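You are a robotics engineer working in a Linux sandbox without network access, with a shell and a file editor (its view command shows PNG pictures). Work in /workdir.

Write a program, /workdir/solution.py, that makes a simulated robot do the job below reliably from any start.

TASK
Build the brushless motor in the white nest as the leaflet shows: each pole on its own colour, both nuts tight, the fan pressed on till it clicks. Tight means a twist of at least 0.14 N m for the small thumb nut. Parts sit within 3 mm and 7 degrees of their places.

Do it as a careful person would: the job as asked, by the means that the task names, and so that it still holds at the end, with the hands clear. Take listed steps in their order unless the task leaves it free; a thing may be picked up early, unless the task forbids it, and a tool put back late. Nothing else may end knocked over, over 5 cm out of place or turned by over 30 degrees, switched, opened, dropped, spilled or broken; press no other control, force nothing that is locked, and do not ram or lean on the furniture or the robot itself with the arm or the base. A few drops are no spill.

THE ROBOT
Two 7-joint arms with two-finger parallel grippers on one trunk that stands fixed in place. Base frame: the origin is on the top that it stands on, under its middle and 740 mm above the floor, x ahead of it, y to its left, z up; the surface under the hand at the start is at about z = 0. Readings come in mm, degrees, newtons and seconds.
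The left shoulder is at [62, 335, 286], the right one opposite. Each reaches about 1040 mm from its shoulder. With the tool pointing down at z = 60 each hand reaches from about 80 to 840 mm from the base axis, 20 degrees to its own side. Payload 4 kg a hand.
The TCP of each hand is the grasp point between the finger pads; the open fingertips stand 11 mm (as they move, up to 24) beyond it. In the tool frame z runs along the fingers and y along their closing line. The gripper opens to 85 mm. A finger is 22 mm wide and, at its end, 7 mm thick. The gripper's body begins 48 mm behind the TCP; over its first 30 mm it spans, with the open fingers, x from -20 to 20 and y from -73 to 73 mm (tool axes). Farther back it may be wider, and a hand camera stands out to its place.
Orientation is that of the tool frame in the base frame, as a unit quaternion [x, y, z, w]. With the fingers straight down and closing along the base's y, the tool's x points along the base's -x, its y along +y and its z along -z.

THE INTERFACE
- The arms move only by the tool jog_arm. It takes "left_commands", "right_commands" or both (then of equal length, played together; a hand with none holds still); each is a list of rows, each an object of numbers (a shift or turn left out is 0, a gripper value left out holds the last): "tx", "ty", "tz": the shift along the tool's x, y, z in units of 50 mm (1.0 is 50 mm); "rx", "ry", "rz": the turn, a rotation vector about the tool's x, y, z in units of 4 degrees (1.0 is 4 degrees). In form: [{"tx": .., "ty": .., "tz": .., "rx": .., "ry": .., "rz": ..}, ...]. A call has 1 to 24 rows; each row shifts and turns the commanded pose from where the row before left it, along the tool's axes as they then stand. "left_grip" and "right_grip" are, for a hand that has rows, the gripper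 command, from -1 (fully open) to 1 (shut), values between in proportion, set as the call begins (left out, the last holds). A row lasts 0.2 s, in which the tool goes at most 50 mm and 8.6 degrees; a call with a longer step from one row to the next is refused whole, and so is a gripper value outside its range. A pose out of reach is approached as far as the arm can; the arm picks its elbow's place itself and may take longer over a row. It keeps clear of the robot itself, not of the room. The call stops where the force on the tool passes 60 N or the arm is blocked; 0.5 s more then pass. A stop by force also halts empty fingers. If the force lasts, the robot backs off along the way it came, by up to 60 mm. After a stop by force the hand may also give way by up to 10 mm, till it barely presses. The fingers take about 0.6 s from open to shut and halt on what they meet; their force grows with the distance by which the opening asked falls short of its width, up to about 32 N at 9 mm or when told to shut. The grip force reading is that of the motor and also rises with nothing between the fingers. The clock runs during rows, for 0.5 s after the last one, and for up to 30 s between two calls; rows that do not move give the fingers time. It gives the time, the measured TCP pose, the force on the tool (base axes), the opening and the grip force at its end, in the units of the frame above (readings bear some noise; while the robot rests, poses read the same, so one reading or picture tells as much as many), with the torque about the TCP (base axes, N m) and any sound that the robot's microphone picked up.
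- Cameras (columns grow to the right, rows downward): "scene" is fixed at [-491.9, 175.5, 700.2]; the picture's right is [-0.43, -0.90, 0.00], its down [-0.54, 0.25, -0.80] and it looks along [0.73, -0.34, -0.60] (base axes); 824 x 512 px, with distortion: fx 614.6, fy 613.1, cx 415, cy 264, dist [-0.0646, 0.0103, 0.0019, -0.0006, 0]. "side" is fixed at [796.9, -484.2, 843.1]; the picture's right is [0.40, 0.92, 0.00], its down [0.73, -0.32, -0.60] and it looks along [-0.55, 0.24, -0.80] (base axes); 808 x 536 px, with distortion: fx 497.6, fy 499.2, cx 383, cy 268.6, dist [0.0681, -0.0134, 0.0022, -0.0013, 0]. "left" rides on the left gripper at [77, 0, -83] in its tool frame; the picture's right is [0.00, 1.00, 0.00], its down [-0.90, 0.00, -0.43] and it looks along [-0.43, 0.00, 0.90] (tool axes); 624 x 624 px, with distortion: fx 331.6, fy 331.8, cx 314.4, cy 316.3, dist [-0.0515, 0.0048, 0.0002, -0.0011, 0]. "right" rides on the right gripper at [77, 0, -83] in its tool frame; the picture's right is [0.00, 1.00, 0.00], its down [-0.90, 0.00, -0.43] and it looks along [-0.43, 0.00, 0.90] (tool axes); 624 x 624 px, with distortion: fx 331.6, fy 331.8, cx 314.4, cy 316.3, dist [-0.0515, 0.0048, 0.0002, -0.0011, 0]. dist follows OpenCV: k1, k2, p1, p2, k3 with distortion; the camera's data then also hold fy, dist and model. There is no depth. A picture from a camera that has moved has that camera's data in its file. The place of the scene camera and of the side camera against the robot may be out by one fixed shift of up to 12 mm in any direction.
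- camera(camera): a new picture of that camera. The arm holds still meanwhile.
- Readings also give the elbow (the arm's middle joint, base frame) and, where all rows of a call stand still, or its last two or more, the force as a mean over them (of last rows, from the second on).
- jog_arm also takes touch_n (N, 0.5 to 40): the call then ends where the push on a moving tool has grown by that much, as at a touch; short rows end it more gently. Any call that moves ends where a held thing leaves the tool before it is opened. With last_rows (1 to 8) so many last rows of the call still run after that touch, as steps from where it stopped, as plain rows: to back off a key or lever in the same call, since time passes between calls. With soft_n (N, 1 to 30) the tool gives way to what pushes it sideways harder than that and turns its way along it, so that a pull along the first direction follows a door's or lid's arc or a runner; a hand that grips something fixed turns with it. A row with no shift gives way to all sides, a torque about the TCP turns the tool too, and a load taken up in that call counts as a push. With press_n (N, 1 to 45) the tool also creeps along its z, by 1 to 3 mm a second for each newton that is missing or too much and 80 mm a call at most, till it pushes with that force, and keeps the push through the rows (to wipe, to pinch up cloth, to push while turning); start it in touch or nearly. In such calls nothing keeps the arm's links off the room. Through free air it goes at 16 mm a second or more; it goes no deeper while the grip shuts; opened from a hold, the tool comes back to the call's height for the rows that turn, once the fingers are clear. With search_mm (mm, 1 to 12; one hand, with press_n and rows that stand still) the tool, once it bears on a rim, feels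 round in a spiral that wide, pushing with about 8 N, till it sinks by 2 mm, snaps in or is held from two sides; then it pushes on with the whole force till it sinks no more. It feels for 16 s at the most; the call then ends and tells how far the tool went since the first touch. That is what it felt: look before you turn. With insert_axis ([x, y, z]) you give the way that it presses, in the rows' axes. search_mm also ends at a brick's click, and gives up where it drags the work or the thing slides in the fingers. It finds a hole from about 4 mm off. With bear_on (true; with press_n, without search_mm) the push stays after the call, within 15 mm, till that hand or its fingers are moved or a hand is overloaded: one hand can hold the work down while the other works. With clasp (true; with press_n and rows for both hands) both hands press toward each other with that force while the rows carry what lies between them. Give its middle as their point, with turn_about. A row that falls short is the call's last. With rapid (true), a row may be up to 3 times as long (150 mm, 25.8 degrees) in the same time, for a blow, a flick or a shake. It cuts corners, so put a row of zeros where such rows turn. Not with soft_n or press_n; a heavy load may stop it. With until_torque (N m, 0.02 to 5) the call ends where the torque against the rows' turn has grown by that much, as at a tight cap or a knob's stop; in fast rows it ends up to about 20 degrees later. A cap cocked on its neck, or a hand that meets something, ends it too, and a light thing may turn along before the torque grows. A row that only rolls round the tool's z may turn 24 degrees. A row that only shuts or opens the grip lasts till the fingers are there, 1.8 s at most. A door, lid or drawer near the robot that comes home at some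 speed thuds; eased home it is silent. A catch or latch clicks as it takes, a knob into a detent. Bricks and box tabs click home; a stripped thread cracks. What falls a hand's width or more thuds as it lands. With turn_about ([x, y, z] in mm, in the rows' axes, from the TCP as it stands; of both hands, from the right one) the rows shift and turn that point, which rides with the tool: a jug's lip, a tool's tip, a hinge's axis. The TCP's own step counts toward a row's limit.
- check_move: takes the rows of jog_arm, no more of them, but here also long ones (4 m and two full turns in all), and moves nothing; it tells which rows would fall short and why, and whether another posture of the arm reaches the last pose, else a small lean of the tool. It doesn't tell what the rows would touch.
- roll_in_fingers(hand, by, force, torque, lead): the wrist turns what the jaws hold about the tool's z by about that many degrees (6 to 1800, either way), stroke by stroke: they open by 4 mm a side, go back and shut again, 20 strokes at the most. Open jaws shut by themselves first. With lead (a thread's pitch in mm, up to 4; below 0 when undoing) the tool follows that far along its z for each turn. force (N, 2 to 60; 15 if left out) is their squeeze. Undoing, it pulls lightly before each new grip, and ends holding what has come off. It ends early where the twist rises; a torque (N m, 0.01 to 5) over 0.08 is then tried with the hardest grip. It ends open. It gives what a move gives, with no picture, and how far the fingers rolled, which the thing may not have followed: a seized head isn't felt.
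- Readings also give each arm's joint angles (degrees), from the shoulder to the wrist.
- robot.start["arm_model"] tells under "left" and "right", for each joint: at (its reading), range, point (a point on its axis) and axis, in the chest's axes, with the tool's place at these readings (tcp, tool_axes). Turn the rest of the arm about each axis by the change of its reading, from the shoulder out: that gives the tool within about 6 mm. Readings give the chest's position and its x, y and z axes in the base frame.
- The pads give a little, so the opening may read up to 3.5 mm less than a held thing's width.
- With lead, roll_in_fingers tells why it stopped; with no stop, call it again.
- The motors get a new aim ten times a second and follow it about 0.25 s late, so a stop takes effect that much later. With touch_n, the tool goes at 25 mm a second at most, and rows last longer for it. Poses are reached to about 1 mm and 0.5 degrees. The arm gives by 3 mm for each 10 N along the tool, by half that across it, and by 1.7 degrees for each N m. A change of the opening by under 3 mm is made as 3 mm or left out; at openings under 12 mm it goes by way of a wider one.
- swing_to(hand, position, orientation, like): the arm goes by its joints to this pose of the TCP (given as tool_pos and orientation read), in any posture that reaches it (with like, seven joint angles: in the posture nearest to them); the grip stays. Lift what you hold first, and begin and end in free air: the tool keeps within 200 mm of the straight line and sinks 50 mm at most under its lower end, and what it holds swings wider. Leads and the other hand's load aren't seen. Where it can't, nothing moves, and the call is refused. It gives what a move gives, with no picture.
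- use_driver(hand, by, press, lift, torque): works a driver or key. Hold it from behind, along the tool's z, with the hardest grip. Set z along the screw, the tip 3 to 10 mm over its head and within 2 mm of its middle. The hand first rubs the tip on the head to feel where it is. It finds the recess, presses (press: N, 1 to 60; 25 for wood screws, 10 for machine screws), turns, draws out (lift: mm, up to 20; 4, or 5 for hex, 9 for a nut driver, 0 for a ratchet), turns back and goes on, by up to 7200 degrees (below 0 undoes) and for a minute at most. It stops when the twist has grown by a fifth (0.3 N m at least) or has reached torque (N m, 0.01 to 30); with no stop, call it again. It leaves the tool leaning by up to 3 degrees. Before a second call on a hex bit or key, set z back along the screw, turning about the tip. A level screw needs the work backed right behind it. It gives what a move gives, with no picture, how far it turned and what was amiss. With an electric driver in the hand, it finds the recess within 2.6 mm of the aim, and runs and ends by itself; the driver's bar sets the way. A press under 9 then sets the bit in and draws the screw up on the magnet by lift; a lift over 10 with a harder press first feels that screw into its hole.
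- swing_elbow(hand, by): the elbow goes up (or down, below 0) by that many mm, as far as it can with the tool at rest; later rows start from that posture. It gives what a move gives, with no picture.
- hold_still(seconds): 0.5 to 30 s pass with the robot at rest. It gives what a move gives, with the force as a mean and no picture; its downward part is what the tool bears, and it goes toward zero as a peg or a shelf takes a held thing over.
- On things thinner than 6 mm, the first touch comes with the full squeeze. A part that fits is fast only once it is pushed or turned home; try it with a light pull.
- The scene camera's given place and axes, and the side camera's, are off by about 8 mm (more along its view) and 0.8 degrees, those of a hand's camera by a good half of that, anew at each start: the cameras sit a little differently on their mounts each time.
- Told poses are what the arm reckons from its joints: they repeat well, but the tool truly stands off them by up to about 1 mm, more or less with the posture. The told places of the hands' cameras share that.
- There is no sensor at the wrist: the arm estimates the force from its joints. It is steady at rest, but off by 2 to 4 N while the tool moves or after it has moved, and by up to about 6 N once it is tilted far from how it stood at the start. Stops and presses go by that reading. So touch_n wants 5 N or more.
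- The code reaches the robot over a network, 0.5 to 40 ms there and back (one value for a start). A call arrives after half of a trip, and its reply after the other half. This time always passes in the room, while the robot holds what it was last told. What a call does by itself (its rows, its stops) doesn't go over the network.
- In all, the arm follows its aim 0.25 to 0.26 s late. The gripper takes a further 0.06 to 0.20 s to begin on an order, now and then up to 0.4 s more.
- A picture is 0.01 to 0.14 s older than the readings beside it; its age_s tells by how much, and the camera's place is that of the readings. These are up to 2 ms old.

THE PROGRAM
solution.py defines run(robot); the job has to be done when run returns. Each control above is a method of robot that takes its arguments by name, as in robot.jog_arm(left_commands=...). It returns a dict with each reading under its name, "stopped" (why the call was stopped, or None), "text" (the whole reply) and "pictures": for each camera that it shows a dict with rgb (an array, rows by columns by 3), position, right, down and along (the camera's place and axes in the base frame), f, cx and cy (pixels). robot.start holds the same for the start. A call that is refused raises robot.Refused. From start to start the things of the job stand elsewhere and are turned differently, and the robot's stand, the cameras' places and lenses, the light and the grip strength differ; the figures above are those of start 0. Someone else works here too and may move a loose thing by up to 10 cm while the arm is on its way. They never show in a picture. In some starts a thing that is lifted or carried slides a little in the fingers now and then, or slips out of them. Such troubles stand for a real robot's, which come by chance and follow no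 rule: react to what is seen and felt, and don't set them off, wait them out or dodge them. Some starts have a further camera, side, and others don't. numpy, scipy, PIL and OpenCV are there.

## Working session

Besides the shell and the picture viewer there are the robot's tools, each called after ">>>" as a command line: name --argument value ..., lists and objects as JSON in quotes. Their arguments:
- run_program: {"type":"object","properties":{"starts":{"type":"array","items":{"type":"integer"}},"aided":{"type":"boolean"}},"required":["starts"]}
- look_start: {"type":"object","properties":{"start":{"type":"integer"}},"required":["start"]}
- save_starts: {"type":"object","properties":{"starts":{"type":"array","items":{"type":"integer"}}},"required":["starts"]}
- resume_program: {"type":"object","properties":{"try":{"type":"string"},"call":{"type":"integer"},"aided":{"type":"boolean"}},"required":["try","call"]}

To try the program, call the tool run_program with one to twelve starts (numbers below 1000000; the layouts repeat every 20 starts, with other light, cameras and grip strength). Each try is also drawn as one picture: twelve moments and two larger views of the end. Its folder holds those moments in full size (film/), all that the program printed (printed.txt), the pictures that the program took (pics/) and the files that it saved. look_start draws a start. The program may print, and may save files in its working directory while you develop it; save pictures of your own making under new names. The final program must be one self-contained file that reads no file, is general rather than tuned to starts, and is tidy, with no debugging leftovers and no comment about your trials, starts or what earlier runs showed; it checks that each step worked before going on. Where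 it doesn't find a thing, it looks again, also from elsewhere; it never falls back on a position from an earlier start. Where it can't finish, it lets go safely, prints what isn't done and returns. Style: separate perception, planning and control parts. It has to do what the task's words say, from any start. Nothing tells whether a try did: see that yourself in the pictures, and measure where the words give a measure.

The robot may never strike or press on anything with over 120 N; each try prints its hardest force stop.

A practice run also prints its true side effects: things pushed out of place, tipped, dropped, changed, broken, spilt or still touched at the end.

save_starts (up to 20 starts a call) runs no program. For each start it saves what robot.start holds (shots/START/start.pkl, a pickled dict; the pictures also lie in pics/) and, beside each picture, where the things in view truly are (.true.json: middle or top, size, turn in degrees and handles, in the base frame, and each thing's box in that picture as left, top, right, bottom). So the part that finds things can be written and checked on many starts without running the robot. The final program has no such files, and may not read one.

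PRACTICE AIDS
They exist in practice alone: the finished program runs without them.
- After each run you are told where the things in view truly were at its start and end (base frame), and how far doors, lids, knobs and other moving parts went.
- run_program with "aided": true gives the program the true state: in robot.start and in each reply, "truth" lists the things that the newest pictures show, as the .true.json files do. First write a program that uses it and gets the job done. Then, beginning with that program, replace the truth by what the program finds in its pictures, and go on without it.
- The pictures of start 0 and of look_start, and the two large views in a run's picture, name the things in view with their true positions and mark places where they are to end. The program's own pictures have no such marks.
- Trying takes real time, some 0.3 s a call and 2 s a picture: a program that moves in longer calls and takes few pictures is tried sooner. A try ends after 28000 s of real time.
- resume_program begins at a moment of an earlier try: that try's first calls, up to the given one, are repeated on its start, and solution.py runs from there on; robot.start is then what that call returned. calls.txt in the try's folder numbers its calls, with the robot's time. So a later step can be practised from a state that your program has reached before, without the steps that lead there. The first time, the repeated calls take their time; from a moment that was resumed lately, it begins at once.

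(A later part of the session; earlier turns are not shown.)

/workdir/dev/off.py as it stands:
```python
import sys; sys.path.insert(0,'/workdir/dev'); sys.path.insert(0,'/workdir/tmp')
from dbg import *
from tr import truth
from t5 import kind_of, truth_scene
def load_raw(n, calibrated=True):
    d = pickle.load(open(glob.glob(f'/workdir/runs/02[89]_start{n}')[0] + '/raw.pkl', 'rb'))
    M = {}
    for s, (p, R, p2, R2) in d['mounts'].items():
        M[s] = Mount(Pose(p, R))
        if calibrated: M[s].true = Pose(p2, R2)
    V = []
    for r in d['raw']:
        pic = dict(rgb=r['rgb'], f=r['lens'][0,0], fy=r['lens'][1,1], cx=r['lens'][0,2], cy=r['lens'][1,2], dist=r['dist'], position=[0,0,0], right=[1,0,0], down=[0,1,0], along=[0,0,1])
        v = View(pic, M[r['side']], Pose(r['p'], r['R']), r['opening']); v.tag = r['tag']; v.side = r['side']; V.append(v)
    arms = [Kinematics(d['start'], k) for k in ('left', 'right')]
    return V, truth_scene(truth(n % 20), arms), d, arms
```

```bash
cd /workdir; cat src/c_search.py; cat dev/build.py
```

```text
# ======================================================================================
# Perception: finding things on the bench
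# ======================================================================================

CELL, LEVEL = 2.0, 4.0      # the grid over the bench: the width of a cell, the step in height
CORNER, GRID = vec(-330, -760), (21, 560, 760)


def cell_places(cells):
    return np.c_[CORNER + CELL * np.asarray(cells), np.zeros(len(cells))]


def grid_at(grid, points):
    return mask_at(grid.T, (points[..., :2] - CORNER) / CELL)


@functools.cache
def grid_places():
    return cell_places(np.argwhere(np.ones(GRID[1:]))).reshape(*GRID[1:], 3)


class Evidence:
    """The colours that some views show at each point of the grid."""

    def __init__(self, views, hiders):
        self.volumes = [self.cast(view, hiders) for view in views]
        self.seen = self.count(255)

    @staticmethod
    def cast(view, hiders):
        paints = view.paints * (view.clear & ~view.covered_by(hiders, 2))
        to_camera = view.camera.inv
        near = norm(grid_places() - view.camera.p * (1, 1, 0)) < 1.4 * view.camera.p[2]
        levels = []
        for level in range(GRID[0]):
            plane = np.c_[CELL * to_camera.R[:, 1::-1], to_camera @ (*CORNER, level * LEVEL)]
            maps = cv2.initUndistortRectifyMap(view.lens, view.dist, np.linalg.inv(plane), np.eye(3), GRID[:0:-1], cv2.CV_32FC1)
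            levels.append(cv2.remap(paints, *maps, cv2.INTER_NEAREST) * near)
        return np.array(levels)

    def count(self, paint):
        return sum((volume & paint > 0).view(np.uint8) for volume in self.volumes)

    def share(self, paint):
        """For each point, the share of the views that show one of these colours there."""
        return (self.count(paint) + np.float32(0.1)) / (self.seen + np.float32(0.25))


@functools.cache
def patches_of(kind, stance):
    """How a thing looks from above: (paint, whether it shows or is absent, points), surest point first."""
    thing = Thing(kind, stance)
    reach = norm(thing.points[:, :2]).max() + 8
    points = np.moveaxis(np.mgrid[-reach:reach:1.5, -reach:reach:1.5, 0.5:thing.points[:, 2].max():1], 0, -1)
    tops = np.array([np.max((block.distance(points) < 0) * (points[..., 2] + 0.5), -1) for block in thing.blocks])
    outside, nearest = ndimage.distance_transform_edt(tops.max(0) == 0, 1.5, return_indices=True)
    paints = np.array([block.paint for block in thing.blocks])[tops.argmax(0)][tuple(nearest)]
    points = np.dstack([points[:, :, 0, :2], tops.max(0)[tuple(nearest)]])
    patches = []
    for paint in dict.fromkeys(block.paint for block in thing.blocks if block.paint):
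        depth = ndimage.distance_transform_edt((paints == paint) & (outside == 0), 1.5)
        around = (paints == paint) & (3.5 < outside) & (outside < 7)
        for shows, area in ((True, depth > np.clip(depth.max() - 0.1, 0, 2)), (False, around)):
            order = np.argsort(-depth[area], kind="stable")
            if len(order) > 3 and np.count_nonzero(depth) > 20:
                patches.append((paint, shows, points[area][order[::len(order) // 40 + 1]]))
    return patches


def match_colours(evidence, kind, stance, allowed, floor):
    """The few places where the colours best fit a thing in this stance, as (score, pose)."""
    patches = patches_of(kind, stance)
    period = kind.period if stance is kind.stances[0] else 360
    reach = norm(Thing(kind, stance).points[:, :2]).max()
    shares = {paint: evidence.share(paint) for paint in {paint for paint, _, _ in patches}}
    first_paint, _, (first_point, *_) = patches[0]
    levels = np.minimum(floor + round(first_point[2] / LEVEL), GRID[0] - 1)
    anchors = np.argwhere(allowed & (np.take_along_axis(shares[first_paint], levels[None], 0)[0] > 0.4))
    matches = []
    for yaw in np.arange(0, period, np.degrees(3.5 / reach)):
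        offsets = [np.round(points @ rot(z=yaw).T / (CELL, CELL, LEVEL)).astype(int) for _, _, points in patches]
        cells, scores = anchors - offsets[0][0, :2], np.ones(len(anchors))
        for (paint, shows, _), offset in zip(patches, offsets):
            places = np.ravel_multi_index((floor[tuple(cells.T)], *cells.T), GRID)
            share = shares[paint].take(places[:, None] + offset @ (GRID[2], 1, GRID[1] * GRID[2]), mode="clip").mean(1)
            if not shows:       # the tray and the nest are grey themselves
                share = np.maximum(1 - share, 0.6 * (paint & GREY > 0) * (floor[tuple(cells.T)] > 0))
            cells, scores = cells[share > 0.35], (scores * share ** (2 / len(patches)))[share > 0.35]
        matches.append(np.c_[cells, np.full(len(cells), yaw), scores])
    matches, found = np.concatenate(matches), []
    while len(matches) and len(found) < kind.count + 3:
        *cell, yaw, score = matches[matches[:, 3].argmax()]
        found.append((score, upright(cell_places([cell])[0], yaw) @ stance))
        matches = matches[CELL * norm(matches[:, :2] - cell) > reach]
    return found


def look_alikes(thing, floor):
    """The other poses on the floor in which a thing has about the same rough shape as in its present one."""
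    kind, axis = thing.kind, thing.pose.R[:, 2]
    place = thing.middle * (1, 1, 0) + floor * UP
    poses = []
    for stance in kind.stances:
        on_end = abs(stance.R[2, 2]) > 0.7
        if on_end and (abs(axis[2]) > 0.7 or kind in (NUT, BEARING)):
            poses += [upright(place, thing.pose.yaw + turn) @ stance for turn in range(0, max(kind.period, 180), 180)]
        elif not on_end and abs(axis[2]) <= 0.7:
            poses += [upright(place, bearing_of(axis) + turn) @ stance for turn in range(0, 360, 180 if kind.period > 30 else 45)]
    return [pose for pose in poses if norm(rotvec(pose.R @ thing.pose.R.T)) > 1]


def true_to_tabs(kind, pose, view):
    """A part's pose; that of the connection ring is turned as its twelve copper tabs show."""
    if kind is not RING or pose.tilt > 20:
        return pose
    angles = np.arange(0, 360, 1.5)
    pixels = view.project(pose @ np.array([[r * heading(a) + 11 * UP for a in angles] for r in (18, 19.5, 21)]))
    light = LIGHT(view.colours(pixels)).mean(0)
    board = ndimage.median_filter(light, 21, mode="wrap")
    marks = np.minimum(np.abs(light - board), 25) * mask_at(view.clear, pixels).all(0)
    return pose @ upright((0, 0, 0), np.degrees(np.angle(marks @ np.exp(12j * np.radians(angles)))) / 12)


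def pocket_colours(flange, views):
    """The colours of the front flange's pockets, counted round from a stud; opposite ones are alike."""
    votes = np.zeros((3, 3))
    for view, pocket in itertools.product(views, range(6)):
        floor = [r * heading(60 * pocket + angle) + 8.2 * UP for r in (16, 18, 20) for angle in (20, 30, 40)]
        pixels = view.project(flange.pose @ floor)
        paints = mask_at(view.paints, pixels)[mask_at(view.clear, pixels)]
        votes[pocket % 3] += [np.sum(paints == paint) for paint in PAINTS.values()]
    order = max(itertools.permutations(range(3)), key=lambda order: votes[range(3), order].sum())
    return [list(PAINTS)[k] for k in order]


def displacement(kind, pose, other):
    """How far apart a part's top outlines lie at two poses, where they lie farthest."""
    return max(norm(pose @ outline.solid - other @ outline.solid).max() for outline in kind.top)


def fit_level(kind, pose, views):
    """The fit of a part's top outlines, given that it sits level and at about this pose."""
    return fit_pose(kind.top, pose, views, (2, 2, 0.3, 0, 0, 3))


def shows_in_place(kind, pose, view):
    """Whether one view from above leaves no doubt that a part sits at this pose."""
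    fit = fit_level(kind, pose, [view])
    return fit.score > 0.5 and displacement(kind, pose, true_to_tabs(kind, fit.pose, view)) < 2.2


def find_over(kind, pose, height, views):
    """The pose of a part that sits at this pose, askew on it or up to `height` above it; or None."""
    fit = fit_level(kind, pose, views)
    if fit.score < 0.43:
        starts = [pose.raised(rise) for rise in np.arange(0, height + 3, 5)]
        for start, way in itertools.product(starts[:2], map(heading, range(0, 360, 90))):
            starts += [start @ Pose(5 * way), *(start @ Pose(R=rot(*(lean * way))) for lean in (15, 27))]
        pivot = kind.top[0].solid.mean(0)
        fits = [fit_pose(kind.top, start, views, (3, 3, 3, 3, 3, 5), (8, 5, 3, 2), pivot) for start in starts]
        fit = max(fits, key=lambda fit: fit.score)
        if fit.score < 0.5:
            return None
    return true_to_tabs(kind, fit.pose, views[0])


def find_fixture(kind, views, evidence):
    """The (score, pose) of a thing that is fixed on the mat."""
    anywhere = np.pad(np.ones(np.subtract(GRID[1:], 120), bool), 60)
    found = [(0.0, None)]
    for score, pose in match_colours(evidence, kind, kind.stances[0], anywhere, np.zeros(GRID[1:], int)):
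        fit = fit_pose(kind.model, pose, views, reaches=(4, 3, 2, 2))
        found.append((score * fit.score, fit.pose))
    return max(found, key=lambda item: item[0])


def find_leaflet(views, evidence, nest):
    """The leaflet's pose, from the long edge that the big pale patch on the mat turns to the nest."""
    covered = (evidence.count(GREEN)[0] == 0) & (evidence.count(GREY)[0] > 0) | (evidence.seen[0] == 0)
    covered = smoothed(smoothed(covered, 4, 12), 12, 34)
    fits = []
    for contour in cv2.findContours(covered, cv2.RETR_LIST, cv2.CHAIN_APPROX_SIMPLE)[0]:
        corners = cell_places(cv2.approxPolyDP(contour, 8, True)[:, 0, ::-1])
        for a, b in zip(corners, np.roll(corners, 1, 0)):
            across = np.cross(b - a, UP)
            if 250 < norm(across) < 450 and norm((a + b) / 2 - nest.p) < 450:
                pose = upright((a + b) / 2, bearing_of(across * np.sign(across @ (a - nest.p))))
                fits.append(fit_pose(LEAFLET.model, pose, views, (20, 30, 0, 0, 0, 5), (20, 12, 8, 6), step=5))
    return max(fits, key=lambda fit: fit.score).pose if fits else None


def find_bins(evidence):
    """Blocks for the green and blue bins at the back of the bench."""
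    bins = smoothed(2 * evidence.count(DEEP_GREEN | BLUE)[0] > evidence.count(GREEN)[0], 6, 15)
    boxes = [cv2.minAreaRect(cell_places(contour[:, 0, ::-1])[:, :2].astype(np.float32))
             for contour in cv2.findContours(bins, cv2.RETR_EXTERNAL, cv2.CHAIN_APPROX_SIMPLE)[0]]
    return [Block(5, 0, 80, half=np.divide(size, 2), pose=upright((*middle, 0), yaw)) for middle, size, yaw in boxes]


class Scene:
    """What is known of the bench."""

    def __init__(self, shoulders):
        self.shoulders = shoulders
        self.nest = self.leaflet = self.tray = self.stand = self.bare = None
        self.bins, self.loose = [], []
        self.seated = {}            # for each seat that is filled, the part in it

    @property
    def built(self):
        return list(self.seated.values())

    def fixtures(self):
        placed = ((NEST, self.nest), (LEAFLET, self.leaflet), (TRAY, self.tray), (STAND, self.stand))
        return [Thing(kind, pose) for kind, pose in placed if pose is not None]

    def obstacles(self, arm=None, without=()):
        blocks = MAST_BLOCKS + self.bins
        for shoulder in self.shoulders:
            blocks.append(Block(58, 0, 340, pose=Pose(shoulder * (1, 1, 0))))
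            if arm is not None and norm(shoulder - arm.shoulder) > 1:
                blocks.append(Block(74, 150, 780, pose=Pose(shoulder * (1, 1, 0))))
        if self.bare is None and self.nest is not None:
            blocks += [Block(40, 0, 106, pose=self.nest.shifted(115 * heading(angle))) for angle in range(0, 360, 30)]
        if self.tray is not None:
            blocks += [rim.at(self.tray) for rim in TRAY_RIMS]
        things = self.fixtures() + self.loose + self.built
        return blocks + [block for thing in things if thing not in without for block in thing.blocks]

    def with_moved(self, thing, pose):
        """The scene as it would be with a loose thing at another pose, or without it."""
        scene = copy.copy(self)
        scene.loose = [other for other in self.loose if other is not thing] + [Thing(thing.kind, pose)] * (pose is not None)
        return scene

    def hiders(self):
        """The solids that are known to hide parts of the bench."""
        columns = [Block(50, 0, 340, pose=Pose(shoulder * (1, 1, 0))) for shoulder in self.shoulders]
        things = [thing for thing in self.fixtures() if thing.kind is LEAFLET] + self.built
        return [block.points for block in MAST_BLOCKS + columns] + [solid for thing in things for solid in thing.solids]

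    def floor(self, points):
        """The height of the mat, the tray or the nest under these points."""
        ground = points * (1, 1, 0) + UP
        return np.max([block.z1 * (block.distance(ground) < 0) for thing in self.fixtures() if thing.kind in (NEST, TRAY)
                       for block in thing.blocks], 0)

    def on_floor(self, thing):
        return Thing(thing.kind, thing.pose.raised(self.floor(thing.middle) - thing.bottom))

    def in_front(self, thing, view):
        """The solids of other things that may hide a part of this one in a view."""
        blocks = [block for other in self.fixtures() + self.loose + self.built if other is not thing for block in other.blocks]
        points = thing.points[distance_to(blocks, thing.points) > 1]
        rays = np.linspace(points[::3], view.camera.p, 60)[2:].reshape(-1, 3)
        return [block.points for block in blocks if np.any(block.distance(rays) < -0.5)]

    def fit_thing(self, thing, views, hiders, reaches, doubt, lean=0.0):
        """The best fit from a thing's pose or a look-alike, and with up to `lean` degrees more tilt.

        To count as turned over, it must fit better by the factor `doubt`.
        """
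        def merit(fit):
            overturned = (fit.pose.tilt > 135) != (thing.pose.tilt > 135)
            return fit.score ** 2.5 * fit.length / (doubt if overturned else 1 if fit is fits[0] else 1.05)

        kind, freedom = thing.kind, (6, 6, 0.3 + lean / 3, lean, lean, 15)
        views = [view for view in views if mask_at(view.clear, view.project(thing.points)).any()]
        fits = [fit_pose(kind.outlines(pose), pose.raised(lean / 6), views, freedom, reaches, kind.height / 2 * UP, hiders=hiders)
                for pose in (thing.pose, *look_alikes(thing, self.floor(thing.middle))) if views]
        return max(fits, key=merit, default=Fit(thing.pose, 0.0, 0.0))

    def confirm(self, thing, views, hiders):
        """The fit for a thing that the colours suggest; it may lie further off, or lean on something."""
        fit = self.fit_thing(thing, views, hiders, (5, 3, 2, 2), doubt=2.5)
        if fit.score < 0.5 < (wider := self.fit_thing(thing, views, hiders, (18, 12, 8, 5, 3, 2), doubt=2.5)).score:
            fit = wider
        props = self.obstacles(without=[other for other in self.loose if other.kind is thing.kind])
        if fit.score < 0.65 and distance_to(props, thing.points).min() < 12:
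            leaning = self.fit_thing(thing, views, hiders, (10, 8, 5, 3, 2, 2), doubt=2.5, lean=15)
            points = leaning.pose @ thing.kind.points
            if leaning.score > max(fit.score + 0.15, 0.5) and points[:, 2].min() > -3 and distance_to(props, points).min() < 5:
                return leaning
        return fit

    def nest_in(self, views, guess, *loads):
        """The nest's pose as views from above it show it, past a load and what is built."""
        hiders = [solid for thing in (*loads, *self.built) for solid in thing.solids]
        fit = fit_pose(NEST.model, guess, views, (3, 3, 0.3, 0, 0, 1), hiders=hiders)
        return fit.pose if fit.score > 0.6 and fit.length > 60 else guess

    def find_nest_and_leaflet(self, views, keep_nest=False):
        """Finds these two; the views need not agree well with each other."""
        self.leaflet = None
        hiders = self.hiders()
        if not keep_nest:
            score, nest = max((find_fixture(NEST, [view], Evidence([view], hiders)) for view in views), key=lambda item: item[0])
            self.nest = nest if score > 0.3 else None
        if self.nest is not None:
            self.leaflet = find_leaflet(views, Evidence(views, hiders), self.nest)

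    def find_parts(self, views, astray):
        """Finds the bare mat and the loose parts, which may be those `astray` on the motor; tells the missing kinds."""
        hiders = self.hiders()
        evidence = Evidence(views, hiders)
        if self.bare is None or self.stand is None:
            self.tray, self.stand = (pose if score > 0.2 else None for score, pose in
                                     (find_fixture(kind, views, evidence) for kind in (TRAY, STAND)))
        self.bins = find_bins(evidence)
        bare = evidence.count(GREEN)[0] > 0
        floor = np.round(self.floor(grid_places()) / LEVEL).astype(int)
        bulky = smoothed(~bare & (floor == 0), 0, 32)
        regions = ndimage.label(np.pad(bulky[40:-40, 40:-40] == 0, 40))[0]
        bench = regions == np.bincount(regions[regions > 0]).argmax()
        self.bare = bare & bench
        missing = {kind: kind.count - sum(thing.kind is kind for thing in self.built) for kind in KINDS}
        guesses = [(0.8, thing) for thing in self.loose]
        if self.stand and missing[ROTOR]:
            guesses.append((0.8, Thing(ROTOR, self.stand.raised(STAND_TOP))))
        for kind in filter(missing.get, KINDS):
            for stance in [stance for stance in kind.stances[kind is ROTOR:2] if stance.tilt < 170]:
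                guesses += [(score, self.on_floor(Thing(kind, pose)))
                            for score, pose in match_colours(evidence, kind, stance, bench, floor) if score > 0.3]
        found = [(0.4, thing) for thing in astray]
        for score, thing in guesses:
            fit = self.confirm(thing, views, hiders)
            score *= fit.score * (1 if fit.pose.tilt < 6 else 0.85)
            if self.built and norm(fit.pose.p[:2] - self.nest.p[:2]) < 45:
                score = min(score, 0.3)
            found.append((score, Thing(thing.kind, fit.pose)))
        self.loose = []
        for score, thing in sorted(found, key=lambda item: (item[1].kind is not FRONT_FLANGE, -item[0])):
            if score > 0.2 and missing[thing.kind] and not any(thing.overlaps(other) for other in self.loose):
                missing[thing.kind] -= 1
                self.loose.append(thing)
        return list(filter(missing.get, KINDS))


import glob, sys
src = ''.join(open(f).read() for f in sorted(glob.glob('/workdir/src/*.py')))
open('/workdir/dev/core.py', 'w').write(src.rstrip() + '\n')
if len(sys.argv) > 1 and sys.argv[1] == 'final':
    open('/workdir/solution.py', 'w').write(src.rstrip() + '\n')
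```

```bash
cd /workdir; ps aux | grep y2.py | head; for n in $(seq 60 79); do cat tmp/y2_$n.txt | cut -c1-130; done
```

```text
agent     5260  0.0  0.0   4320  2692 ?        S    02:11   0:00 grep y2.py
== 60
Traceback (most recent call last):
  File "/workdir/tmp/y2.py", line 23, in <module>
    t0=time.time(); p=plan_carry(sc,hands,busy,[q for q in step if not q.late] or step); dt=time.time()-t0; T+=dt
                      ~~~~~~~~~~^^^^^^^^^^^^^^^^^^^^^^^^^^^^^^^^^^^^^^^^^^^^^^^^^^^^^^^
  File "/workdir/dev/core.py", line 1493, in plan_carry
    wanted = [(thing, seat) for seat in seats for thing in scene.loose if thing.kind is seat.kind]
                                                           ^^^^^^^^^^^
AttributeError: 'tuple' object has no attribute 'loose'
== 61
 | rotor -1 [393  76] t0->[300 -50] t0 pitch0 w6/22 lev1.0 c3 9s shun 0
 | bearing -1 [455 -54] t0->[300 -50] t0 pitch0 w22/38 lev1.0 c3 10s shun 0
 | thumb nut 1 [ 135 -108] t0->[300 -86] t0 pitch0 w20/36 lev1.0 c8 14s shun 0
 | fan -1 [218  38] t0->[300 -50] t0 pitch0 w44/60 lev1.0 c3 18s shun 0
[101s]
== 62
 | red pole -1 [ 142 -344] t0->[ 330 -440] t0 pitch-40 w24/40 lev1.0 c34 8s shun 0
 | rotor -1 [394 125] t0->[300   0] t0 pitch0 w6/22 lev1.0 c3 8s shun 0
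 | thumb nut 1 [ 182 -253] t0->[300 -36] t0 pitch0 w20/36 lev1.0 c9 12s shun 0
 | fan 1 [194  38] t0->[300   0] t0 pitch0 w44/60 lev1.0 c3 18s shun 0
[92s]
== 63
 | red pole 1 [ 256 -160] t90->[ 130 -140] t0 pitch-20 w24/40 lev1.0 c32 9s shun 0
 | rotor 1 [395 174] t0->[300  50] t0 pitch0 w6/22 lev1.0 c3 9s shun 0
 | housing 1 [382 288] t0->[300  50] t0 pitch0 w56/72 lev1.0 c5 9s shun 0
 | thumb nut -1 [426 -20] t0->[300  14] t0 pitch0 w20/36 lev1.0 c8 24s shun 0
 | thumb nut -1 [ 149 -315] t0->[170 -60] t0 pitch-40 w20/36 lev1.0 c29 57s shun 0
 | thumb nut -1 [170 -60] t0->[300  86] t0 pitch0 w20/36 lev1.0 c14 16s shun 0
[160s]
== 64
 | red pole 1 [ 244 -134] t90->[ 130 -160] t0 pitch-20 w24/40 lev1.0 c21 6s shun 0
 | rotor 1 [395 174] t0->[300  50] t0 pitch0 w6/22 lev1.0 c3 10s shun 0
 | connection ring -1 [252 147] t0->[300  50] t0 pitch0 w48/64 lev1.0 c11 18s shun 0
 | thumb nut 1 [177 -61] t0->[300  14] t0 pitch0 w20/36 lev1.0 c8 47s shun 0
 | thumb nut -1 [192 103] t0->[300  86] t0 pitch0 w20/36 lev1.0 c8 18s shun 0
 | fan -1 [128 231] t0->[ 90 120] t0 pitch-10 w44/60 lev1.0 c15 52s shun 0
[194s]
== 65
 | front flange 1 [196 489] t0->[450 460] t0 pitch-10 w9.5/26 lev1.0 c42 13s shun 0
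 | red pole -1 [43 73] t0->[-10 160] t0 pitch-10 w24/40 lev1.0 c15 12s shun 0
 | rotor -1 [344 275] t0->[250 150] t0 pitch0 w6/22 lev1.0 c4 9s shun 0
 | housing 1 [394 108] t0->[250 150] t0 pitch0 w56/72 lev1.0 c10 12s shun 0
 | bearing 1 [165 -14] t0->[250 150] t0 pitch0 w22/38 lev1.0 c7 8s shun 0
 | thumb nut 1 [117 -22] t0->[250 114] t0 pitch0 w20/36 lev1.0 c9 19s shun 0
[115s]
== 66
 | connection ring -1 [166  90] t0->[300  50] t0 pitch0 w48/64 lev1.0 c11 16s shun 0
 | housing -1 [414 266] t0->[300  50] t0 pitch0 w56/72 lev1.0 c6 9s shun 0
 | bearing 1 [ 232 -132] t0->[300  50] t0 pitch0 w22/38 lev1.0 c3 9s shun 0
 | thumb nut 1 [ 289 -274] t0->[300  14] t0 pitch0 w20/36 lev1.0 c9 15s shun 0
[102s]
== 67
 | front flange 1 [270 153] t0->[300  50] t0 pitch0 w56/63 lev5.6 c37 4s shun 0
 | red pole -1 [ 265 -378] t0->[ 370 -400] t0 pitch-20 w24/40 lev1.0 c21 6s shun 0
 | bearing 1 [209   9] t0->[300  50] t0 pitch0 w22/38 lev1.0 c3 11s shun 0
 | thumb nut 1 [ 413 -146] t0->[300  14] t0 pitch0 w20/36 lev1.0 c9 16s shun 0
 | fan -1 [173 310] t0->[130 180] t0 pitch-10 w44/60 lev1.0 c15 25s shun 0
[109s]
== 68
 | yellow pole 1 [ 115 -232] t0->[  50 -160] t0 pitch-20 w24/40 lev1.0 c24 8s shun 0
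 | connection ring 1 [380 -25] t0->[300  50] t0 pitch0 w48/64 lev1.0 c11 13s shun 0
 | thumb nut 1 [432  59] t0->[300  14] t0 pitch0 w20/36 lev1.0 c8 36s shun 0
 | thumb nut 1 [137 -40] t0->[300  86] t0 pitch0 w20/36 lev1.0 c9 11s shun 0
[113s]
== 69
 | front flange 1 [315 349] t0->[470 440] t0 pitch0 w9.5/26 lev1.0 c29 21s shun 0
 | rotor 1 [396  75] t0->[300 -50] t0 pitch0 w6/22 lev1.0 c3 9s shun 0
 | connection ring -1 [313 215] t0->[300 -50] t0 pitch0 w48/64 lev1.0 c12 8s shun 0
 | housing -1 [164 -14] t0->[300 -50] t0 pitch0 w56/72 lev1.0 c4 16s shun 0
 | thumb nut 1 [ 199 -362] t0->[300 -86] t0 pitch0 w20/36 lev1.0 c19 9s shun 0
 | thumb nut 1 [ 164 -270] t0->[ 130 -120] t0 pitch-10 w20/36 lev1.0 c20 64s shun 0
[178s]
== 70
 | blue pole 1 [ 185 -362] t0->[ 170 -220] t0 pitch-10 w24/40 lev1.0 c21 10s shun 0
 | rotor 1 [393 122] t0->[300   0] t0 pitch0 w6/22 lev1.0 c3 8s shun 0
 | connection ring 1 [443 -33] t0->[300   0] t0 pitch0 w48/64 lev1.0 c11 11s shun 0
 | housing -1 [123  67] t0->[300   0] t0 pitch0 w56/72 lev1.0 c4 9s shun 0
 | thumb nut -1 [ 314 -396] t0->[300 -36] t0 pitch0 w20/36 lev1.0 c25 12s shun 0
[89s]
== 71
 | red pole -1 [257 -32] t90->[127 136] t90 pitch0 w24/40 lev1.0 c34 39s shun 0
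 | red pole -1 [110 140] t90->[110 140] t0 pitch-20 w24/40 lev1.0 c18 7s shun 0
 | rotor -1 [396 174] t0->[300  50] t0 pitch0 w6/22 lev1.0 c3 9s shun 0
 | housing -1 [171 332] t0->[ 90 140] t0 pitch-10 w56/72 lev1.0 c18 40s shun 0
 | bearing -1 [314 181] t0->[300  50] t0 pitch0 w22/38 lev1.0 c3 11s shun 0
 | thumb nut -1 [ 398 -118] t0->[300  14] t0 pitch0 w20/36 lev1.0 c8 20s shun 0
 | thumb nut -1 [ 104 -208] t0->[170 -60] t0 pitch-40 w20/36 lev1.0 c26 78s shun 2
 | thumb nut -1 [170 -60] t0->[300  86] t0 pitch0 w20/36 lev1.0 c14 15s shun 0
[257s]
== 72
 | front flange -1 [173 222] t0->[130  80] t0 pitch0 w9.5/26 lev1.0 c27 34s shun 2
 | blue pole -1 [ 345 -122] t0->[130  60] t0 pitch0 w24/40 lev1.0 c17 37s shun 0
 | yellow pole 1 [  66 -226] t0->[ 150 -120] t0 pitch-20 w12/28 lev1.0 c16 11s shun 0
 | housing 1 [447 -11] t0->[300 -50] t0 pitch0 w56/72 lev1.0 c3 11s shun 0
 | thumb nut 1 [444 -82] t0->[300 -86] t0 pitch0 w20/36 lev1.0 c8 26s shun 0
[170s]
== 73
 | red pole 1 [296 -52] t90->[ 350 -100] t0 pitch-20 w24/40 lev1.0 c35 37s shun 1
 | red pole 1 [  24 -259] t0->[  10 -160] t0 pitch-20 w12/28 lev1.0 c37 10s shun 0
 | rotor 1 [295 175] t0->[200  50] t0 pitch0 w6/22 lev1.0 c4 8s shun 0
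 | thumb nut 1 [ 109 -102] t0->[200  14] t0 pitch0 w20/36 lev1.0 c8 14s shun 0
 | fan -1 [-25 272] t0->[150 200] t0 pitch-20 w44/60 lev1.0 c20 29s shun 0
[153s]
== 74
 | yellow pole 1 [ 246 -109] t90->[ 130 -140] t0 pitch-30 w24/40 lev1.0 c31 5s shun 0
 | connection ring -1 [186  92] t0->[300  50] t0 pitch0 w48/64 lev1.0 c11 14s shun 0
 | bearing 1 [314 180] t0->[300  50] t0 pitch0 w22/38 lev1.0 c7 12s shun 0
 | thumb nut 1 [215 -82] t0->[300  14] t0 pitch0 w20/36 lev1.0 c8 43s shun 0
 | thumb nut 1 [188   7] t0->[300  86] t0 pitch0 w20/36 lev1.0 c8 16s shun 0
[125s]
== 75
 | front flange 1 [94 55] t0->[250   0] t0 pitch0 w56/72 lev1.0 c34 2s shun 0
 | bearing -1 [285 110] t0->[250   0] t0 pitch0 w22/38 lev1.0 c3 11s shun 0
 | thumb nut -1 [391 -94] t0->[250 -36] t0 pitch0 w20/36 lev1.0 c8 20s shun 0
 | fan 1 [281 419] t0->[350 260] t0 pitch-20 w44/60 lev1.0 c19 25s shun 0
[108s]
== 76
 | red pole -1 [ 116 -230] t0->[310 -60] t0 pitch-40 w24/40 lev1.0 c25 22s shun 0
 | blue pole 1 [  22 -218] t0->[ 210 -140] t0 pitch40 w12/28 lev1.0 c32 23s shun 0
 | red pole -1 [-85  38] t0->[-30 140] t0 pitch70 w12/28 lev1.0 c33 10s shun 0
 | housing -1 [401 244] t0->[176  35] t0 pitch0 w56/72 lev1.0 c5 8s shun 0
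 | bearing -1 [217 -47] t0->[176  35] t0 pitch0 w22/38 lev1.0 c4 12s shun 0
 | rear flange -1 [-129 -242] t0->[-30 160] t0 pitch-20 w56/72 lev1.0 c30 27s shun 1
 | thumb nut -1 [108  91] t0->[201  61] t0 pitch0 w20/36 lev1.0 c8 22s shun 0
[170s]
== 77
 | yellow pole -1 [285  16] t90->[ 75 108] t90 pitch-20 w36/43 lev5.6 c71 45s shun 0
 | yellow pole -1 [ 90 120] t90->[ 90 120] t0 pitch-20 w24/40 lev1.0 c29 13s shun 0
 | thumb nut 1 [ 105 -172] t0->[250  64] t0 pitch0 w20/36 lev1.0 c9 15s shun 0
[127s]
== 78
 | yellow pole 1 [235 -78] t0->[270 100] t0 pitch0 w24/40 lev1.0 c23 56s shun 0
 | red pole 1 [ 266 -119] t0->[270 100] t0 pitch0 w24/40 lev1.0 c15 42s shun 0
 | blue pole 1 [364 -62] t0->[270 100] t0 pitch0 w12/28 lev1.0 c30 16s shun 0
 | bearing 1 [ 278 -385] t0->[ 110 -140] t0 pitch10 w22/38 lev1.0 c18 15s shun 0
 | rear flange 1 [ 167 -246] t0->[  70 -140] t0 pitch0 w56/72 lev1.0 c19 6s shun 0
 | thumb nut 1 [ 477 -118] t0->[300 -86] t0 pitch0 w20/36 lev1.0 c8 15s shun 0
[198s]
== 79
 | thumb nut -1 [ 449 -139] t0->[300  14] t0 pitch0 w20/36 lev1.0 c8 11s shun 0
 | fan 1 [242 407] t0->[350 300] t0 pitch-20 w44/60 lev1.0 c19 23s shun 0
[75s]
```

```bash
cd /workdir; rm tmp/scene60.pkl; (OMP_NUM_THREADS=1 python3 tmp/y2.py 60 > tmp/y2_60.txt 2>&1 &) ; awk 'length>120 {print FILENAME": "FNR": "length": "$0}' src/*.py
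```

```text
src/b_vision.py: 107: 126:     return cv2.morphologyEx(cv2.morphologyEx(mask.astype(np.uint8), cv2.MORPH_CLOSE, disc(hole)), cv2.MORPH_OPEN, disc(speck))
src/c_models.py: 108: 123:     return Kind("nest", outlines, [*blocks, Block(47, 0, NEST_TOP, paint=GREY), Block(0, 0, 9, half=(59, 52), paint=GREY)],
src/c_models.py: 179: 129:                 Outline(cylinder(2.35, 0, 28), PALE, BESIDE, [sleeve]), Outline(cylinder(2.35, 70, 100), PALE, BESIDE, [collar])]
src/c_models.py: 180: 139:     blocks = [Block(11.5, 33, 56, paint=BLACK), Block(7, 26, 33, paint=YELLOW), Block(4.2, 56, 72.5), Block(3, 0, 26), Block(3, 72.5, 100)]
src/c_models.py: 181: 124:     return Kind("rotor", outlines, blocks, all_round(84, 6), [*all_round(44.5, 23), *all_round(14, 6)], lying=[ON_ITS_SIDE],
src/c_models.py: 188: 133:                 Outline(circle(4.35, 9), DARK, ABOVE), Outline(circle(5.1, 4.5), DARK, BELOW), Outline(circle(12.3, 0), DARK, BELOW)]
src/c_models.py: 189: 136:     outlines += [Outline(circle(r, z, x), DARK, where) for x in (STUD_X, -STUD_X) for r, z, where in ((2.9, 9, ABOVE), (3.7, 0, BELOW))]
src/c_models.py: 201: 133:                 Outline(boss, brassy, behind=[head]), Outline(circle(2.65, 13), DARK, ABOVE), Outline(circle(3.1, 1.8), DARK, BELOW),
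src/c_models.py: 202: 143:                 *(Outline(circle(6.1, z), measure, lambda *seen: BELOW(*seen) & near_side(*seen)) for z, measure in ((1, LIGHT), (4.5, DARK)))]
src/c_models.py: 203: 124:     return Kind("thumb nut", outlines, [Block(10, 4, 13, paint=YELLOW), Block(5.7, 0, 4, paint=YELLOW)], all_round(9.5, 20),
src/c_models.py: 204: 139:                 count=2, lying=[ON_ITS_SIDE, UPSIDE_DOWN], side=[Outline(head, olive, behind=[boss]), Outline(boss, olive, behind=[head])])
src/c_models.py: 211: 154: RING = Kind("connection ring", [Outline(cylinder(23.9, 3.8, 10.6), WARM), Outline(circle(7, 10.8), DARK, ABOVE), Outline(circle(13.6, 10.8), DARK, ABOVE),
src/c_models.py: 227: 134: TRAY = Kind("tray", [Outline(box(-82.5, 82.5, -54.5, 54.5, 0, 4), PALE)], [Block(0, 0, 4, half=(82.5, 54.5), paint=GREY)], period=180)
src/c_models.py: 230: 125: LEAFLET = Kind("leaflet", [Outline(SLOPE @ box(0, 306, -210, 210, 0, 0), PALE)], [Block(0, -120, 0, 153, (153, 210), SLOPE)])
src/c_search.py: 37: 128:             maps = cv2.initUndistortRectifyMap(view.lens, view.dist, np.linalg.inv(plane), np.eye(3), GRID[:0:-1], cv2.CV_32FC1)
src/c_search.py: 108: 130:             poses += [upright(place, bearing_of(axis) + turn) @ stance for turn in range(0, 360, 180 if kind.period > 30 else 45)]
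src/c_search.py: 233: 124:         scene.loose = [other for other in self.loose if other is not thing] + [Thing(thing.kind, pose)] * (pose is not None)
src/c_search.py: 245: 121:         return np.max([block.z1 * (block.distance(ground) < 0) for thing in self.fixtures() if thing.kind in (NEST, TRAY)
src/c_search.py: 253: 127:         blocks = [block for other in self.fixtures() + self.loose + self.built if other is not thing for block in other.blocks]
src/c_search.py: 269: 130:         fits = [fit_pose(kind.outlines(pose), pose.raised(lean / 6), views, freedom, reaches, kind.height / 2 * UP, hiders=hiders)
src/c_search.py: 282: 127:             if leaning.score > max(fit.score + 0.15, 0.5) and points[:, 2].min() > -3 and distance_to(props, points).min() < 5:
src/c_search.py: 297: 129:             score, nest = max((find_fixture(NEST, [view], Evidence([view], hiders)) for view in views), key=lambda item: item[0])
src/d_plan.py: 125: 126:         """Whether a move by the joints keeps its distance, as far as its ends let it; from a tight spot it must lead away."""
src/d_plan.py: 130: 125:         return all(self.at_posture(start + share * (end - start)) >= min(margin, first - 1 + 60 * share) for share in shares)
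src/d_plan.py: 216: 122:         tool = pointing_down(self.contact(thing), yaw, self.pitch) @ Pose((0, 0, PAD_DEPTH - fingertip(self.pinch.width)))
src/d_plan.py: 269: 140:             return (sum(map(arm.strain, postures[:2])) + abs(grip.pitch) / 5 + 2 * max(0, 10 - gap) + 6 * penalty + abs(grip.pinch.skew) / 2
src/d_plan.py: 321: 129:     sweeper = Sweeper(arm, scene.obstacles(arm, without=scene.built if held.kind in (*POLES.values(), BEARING) else ()), opening)
src/d_plan.py: 353: 139:     for cost, posture, grip, held in rated_grips(scene, hand, thing, grips_on(thing, thing.kind.holds, (0,) if thing.stands else PITCHES)):
src/d_plan.py: 388: 128:             if tool.R[2, 2] < -0.3 and abs(tool.R[2, 1]) < 0.62 and (tool @ hand_shape(round(grip.opening))[1])[:, 2].min() > 5:
src/d_plan.py: 400: 123:                 plans.append(Plan(cost + place_cost + end[0] + swing_time(posture, end[1]) / 1.5, hand, thing, grip, pose))
src/d_plan.py: 416: 127:     return [upright(place, yaw) @ hand.stance for place, _ in free_places(scene, hand.arm, thing) for yaw in range(0, 360, 30)]
src/d_plan.py: 427: 123:     """The ways to lay an upside-down part on its side or, if it is too flat, to lean it so that it falls onto its foot."""
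src/d_plan.py: 444: 134:             rest = cheapest(itertools.islice(plans_by_stops(later, hands, later.loose[-1], seat, stops - 1), 3 if stops > 1 else 999))
src/d_plan.py: 487: 123:         if gaps[-1] < 20 or min(gaps) < min(gaps[0], 2) - 1 or not grid_at(scene.bare, thing.middle + (length + 30) * way):
src/d_plan.py: 491: 130:         for level, side in itertools.product([level + 1 for level in LEVELS if level == 1 or np.any(ahead > level + 7)], (1, -1)):
src/d_plan.py: 495: 122:             if rated and hand.arm.can_use(hand.arm.posture_near(end, rated[1])) and sweeper.along_line(start, end) >= 1.5:
src/d_plan.py: 496: 134:                 yield Plan(rated[0] + length / 4 + level - min(gaps[-1], 40) / 4, hand, thing, grip, thing.pose.shifted(length * way))
src/d_plan.py: 503: 123:              lambda thing, _: plans_to_make_room(scene, hands, thing), lambda thing, _: plans_to_push(scene, hands, thing)]
src/e_control.py: 55: 123:             return self.swing(self.arm.forward(middle)[0], middle, halvings - 1) and self.swing(goal, joints, halvings - 1)
src/f_job.py: 72: 124:         return pointing_down(hand.arm.shoulder + radius * heading(azimuth), azimuth + 180 + turn, 10).at_height(POST_HEIGHT)
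src/f_job.py: 115: 130:         views = near + [view for view in views if view.mount is hand.mount and view.shows(self.scene.nest @ circle(40, NEST_TOP))]
src/f_job.py: 117: 132:         fit = fit_pose(NEST.model, self.scene.nest, views, reaches=(20, 14, 10, 8, 8, 8, 5), mount_freedom=(9, 9, 9, 0.5, 0.5, 0.5))
src/f_job.py: 211: 121:             return fit_pose(load.kind.outlines(pose), pose.raised(-sunk), [view], (*freedom, 0, 0, 2), (8, 6, 4, 2.5, 2),
```

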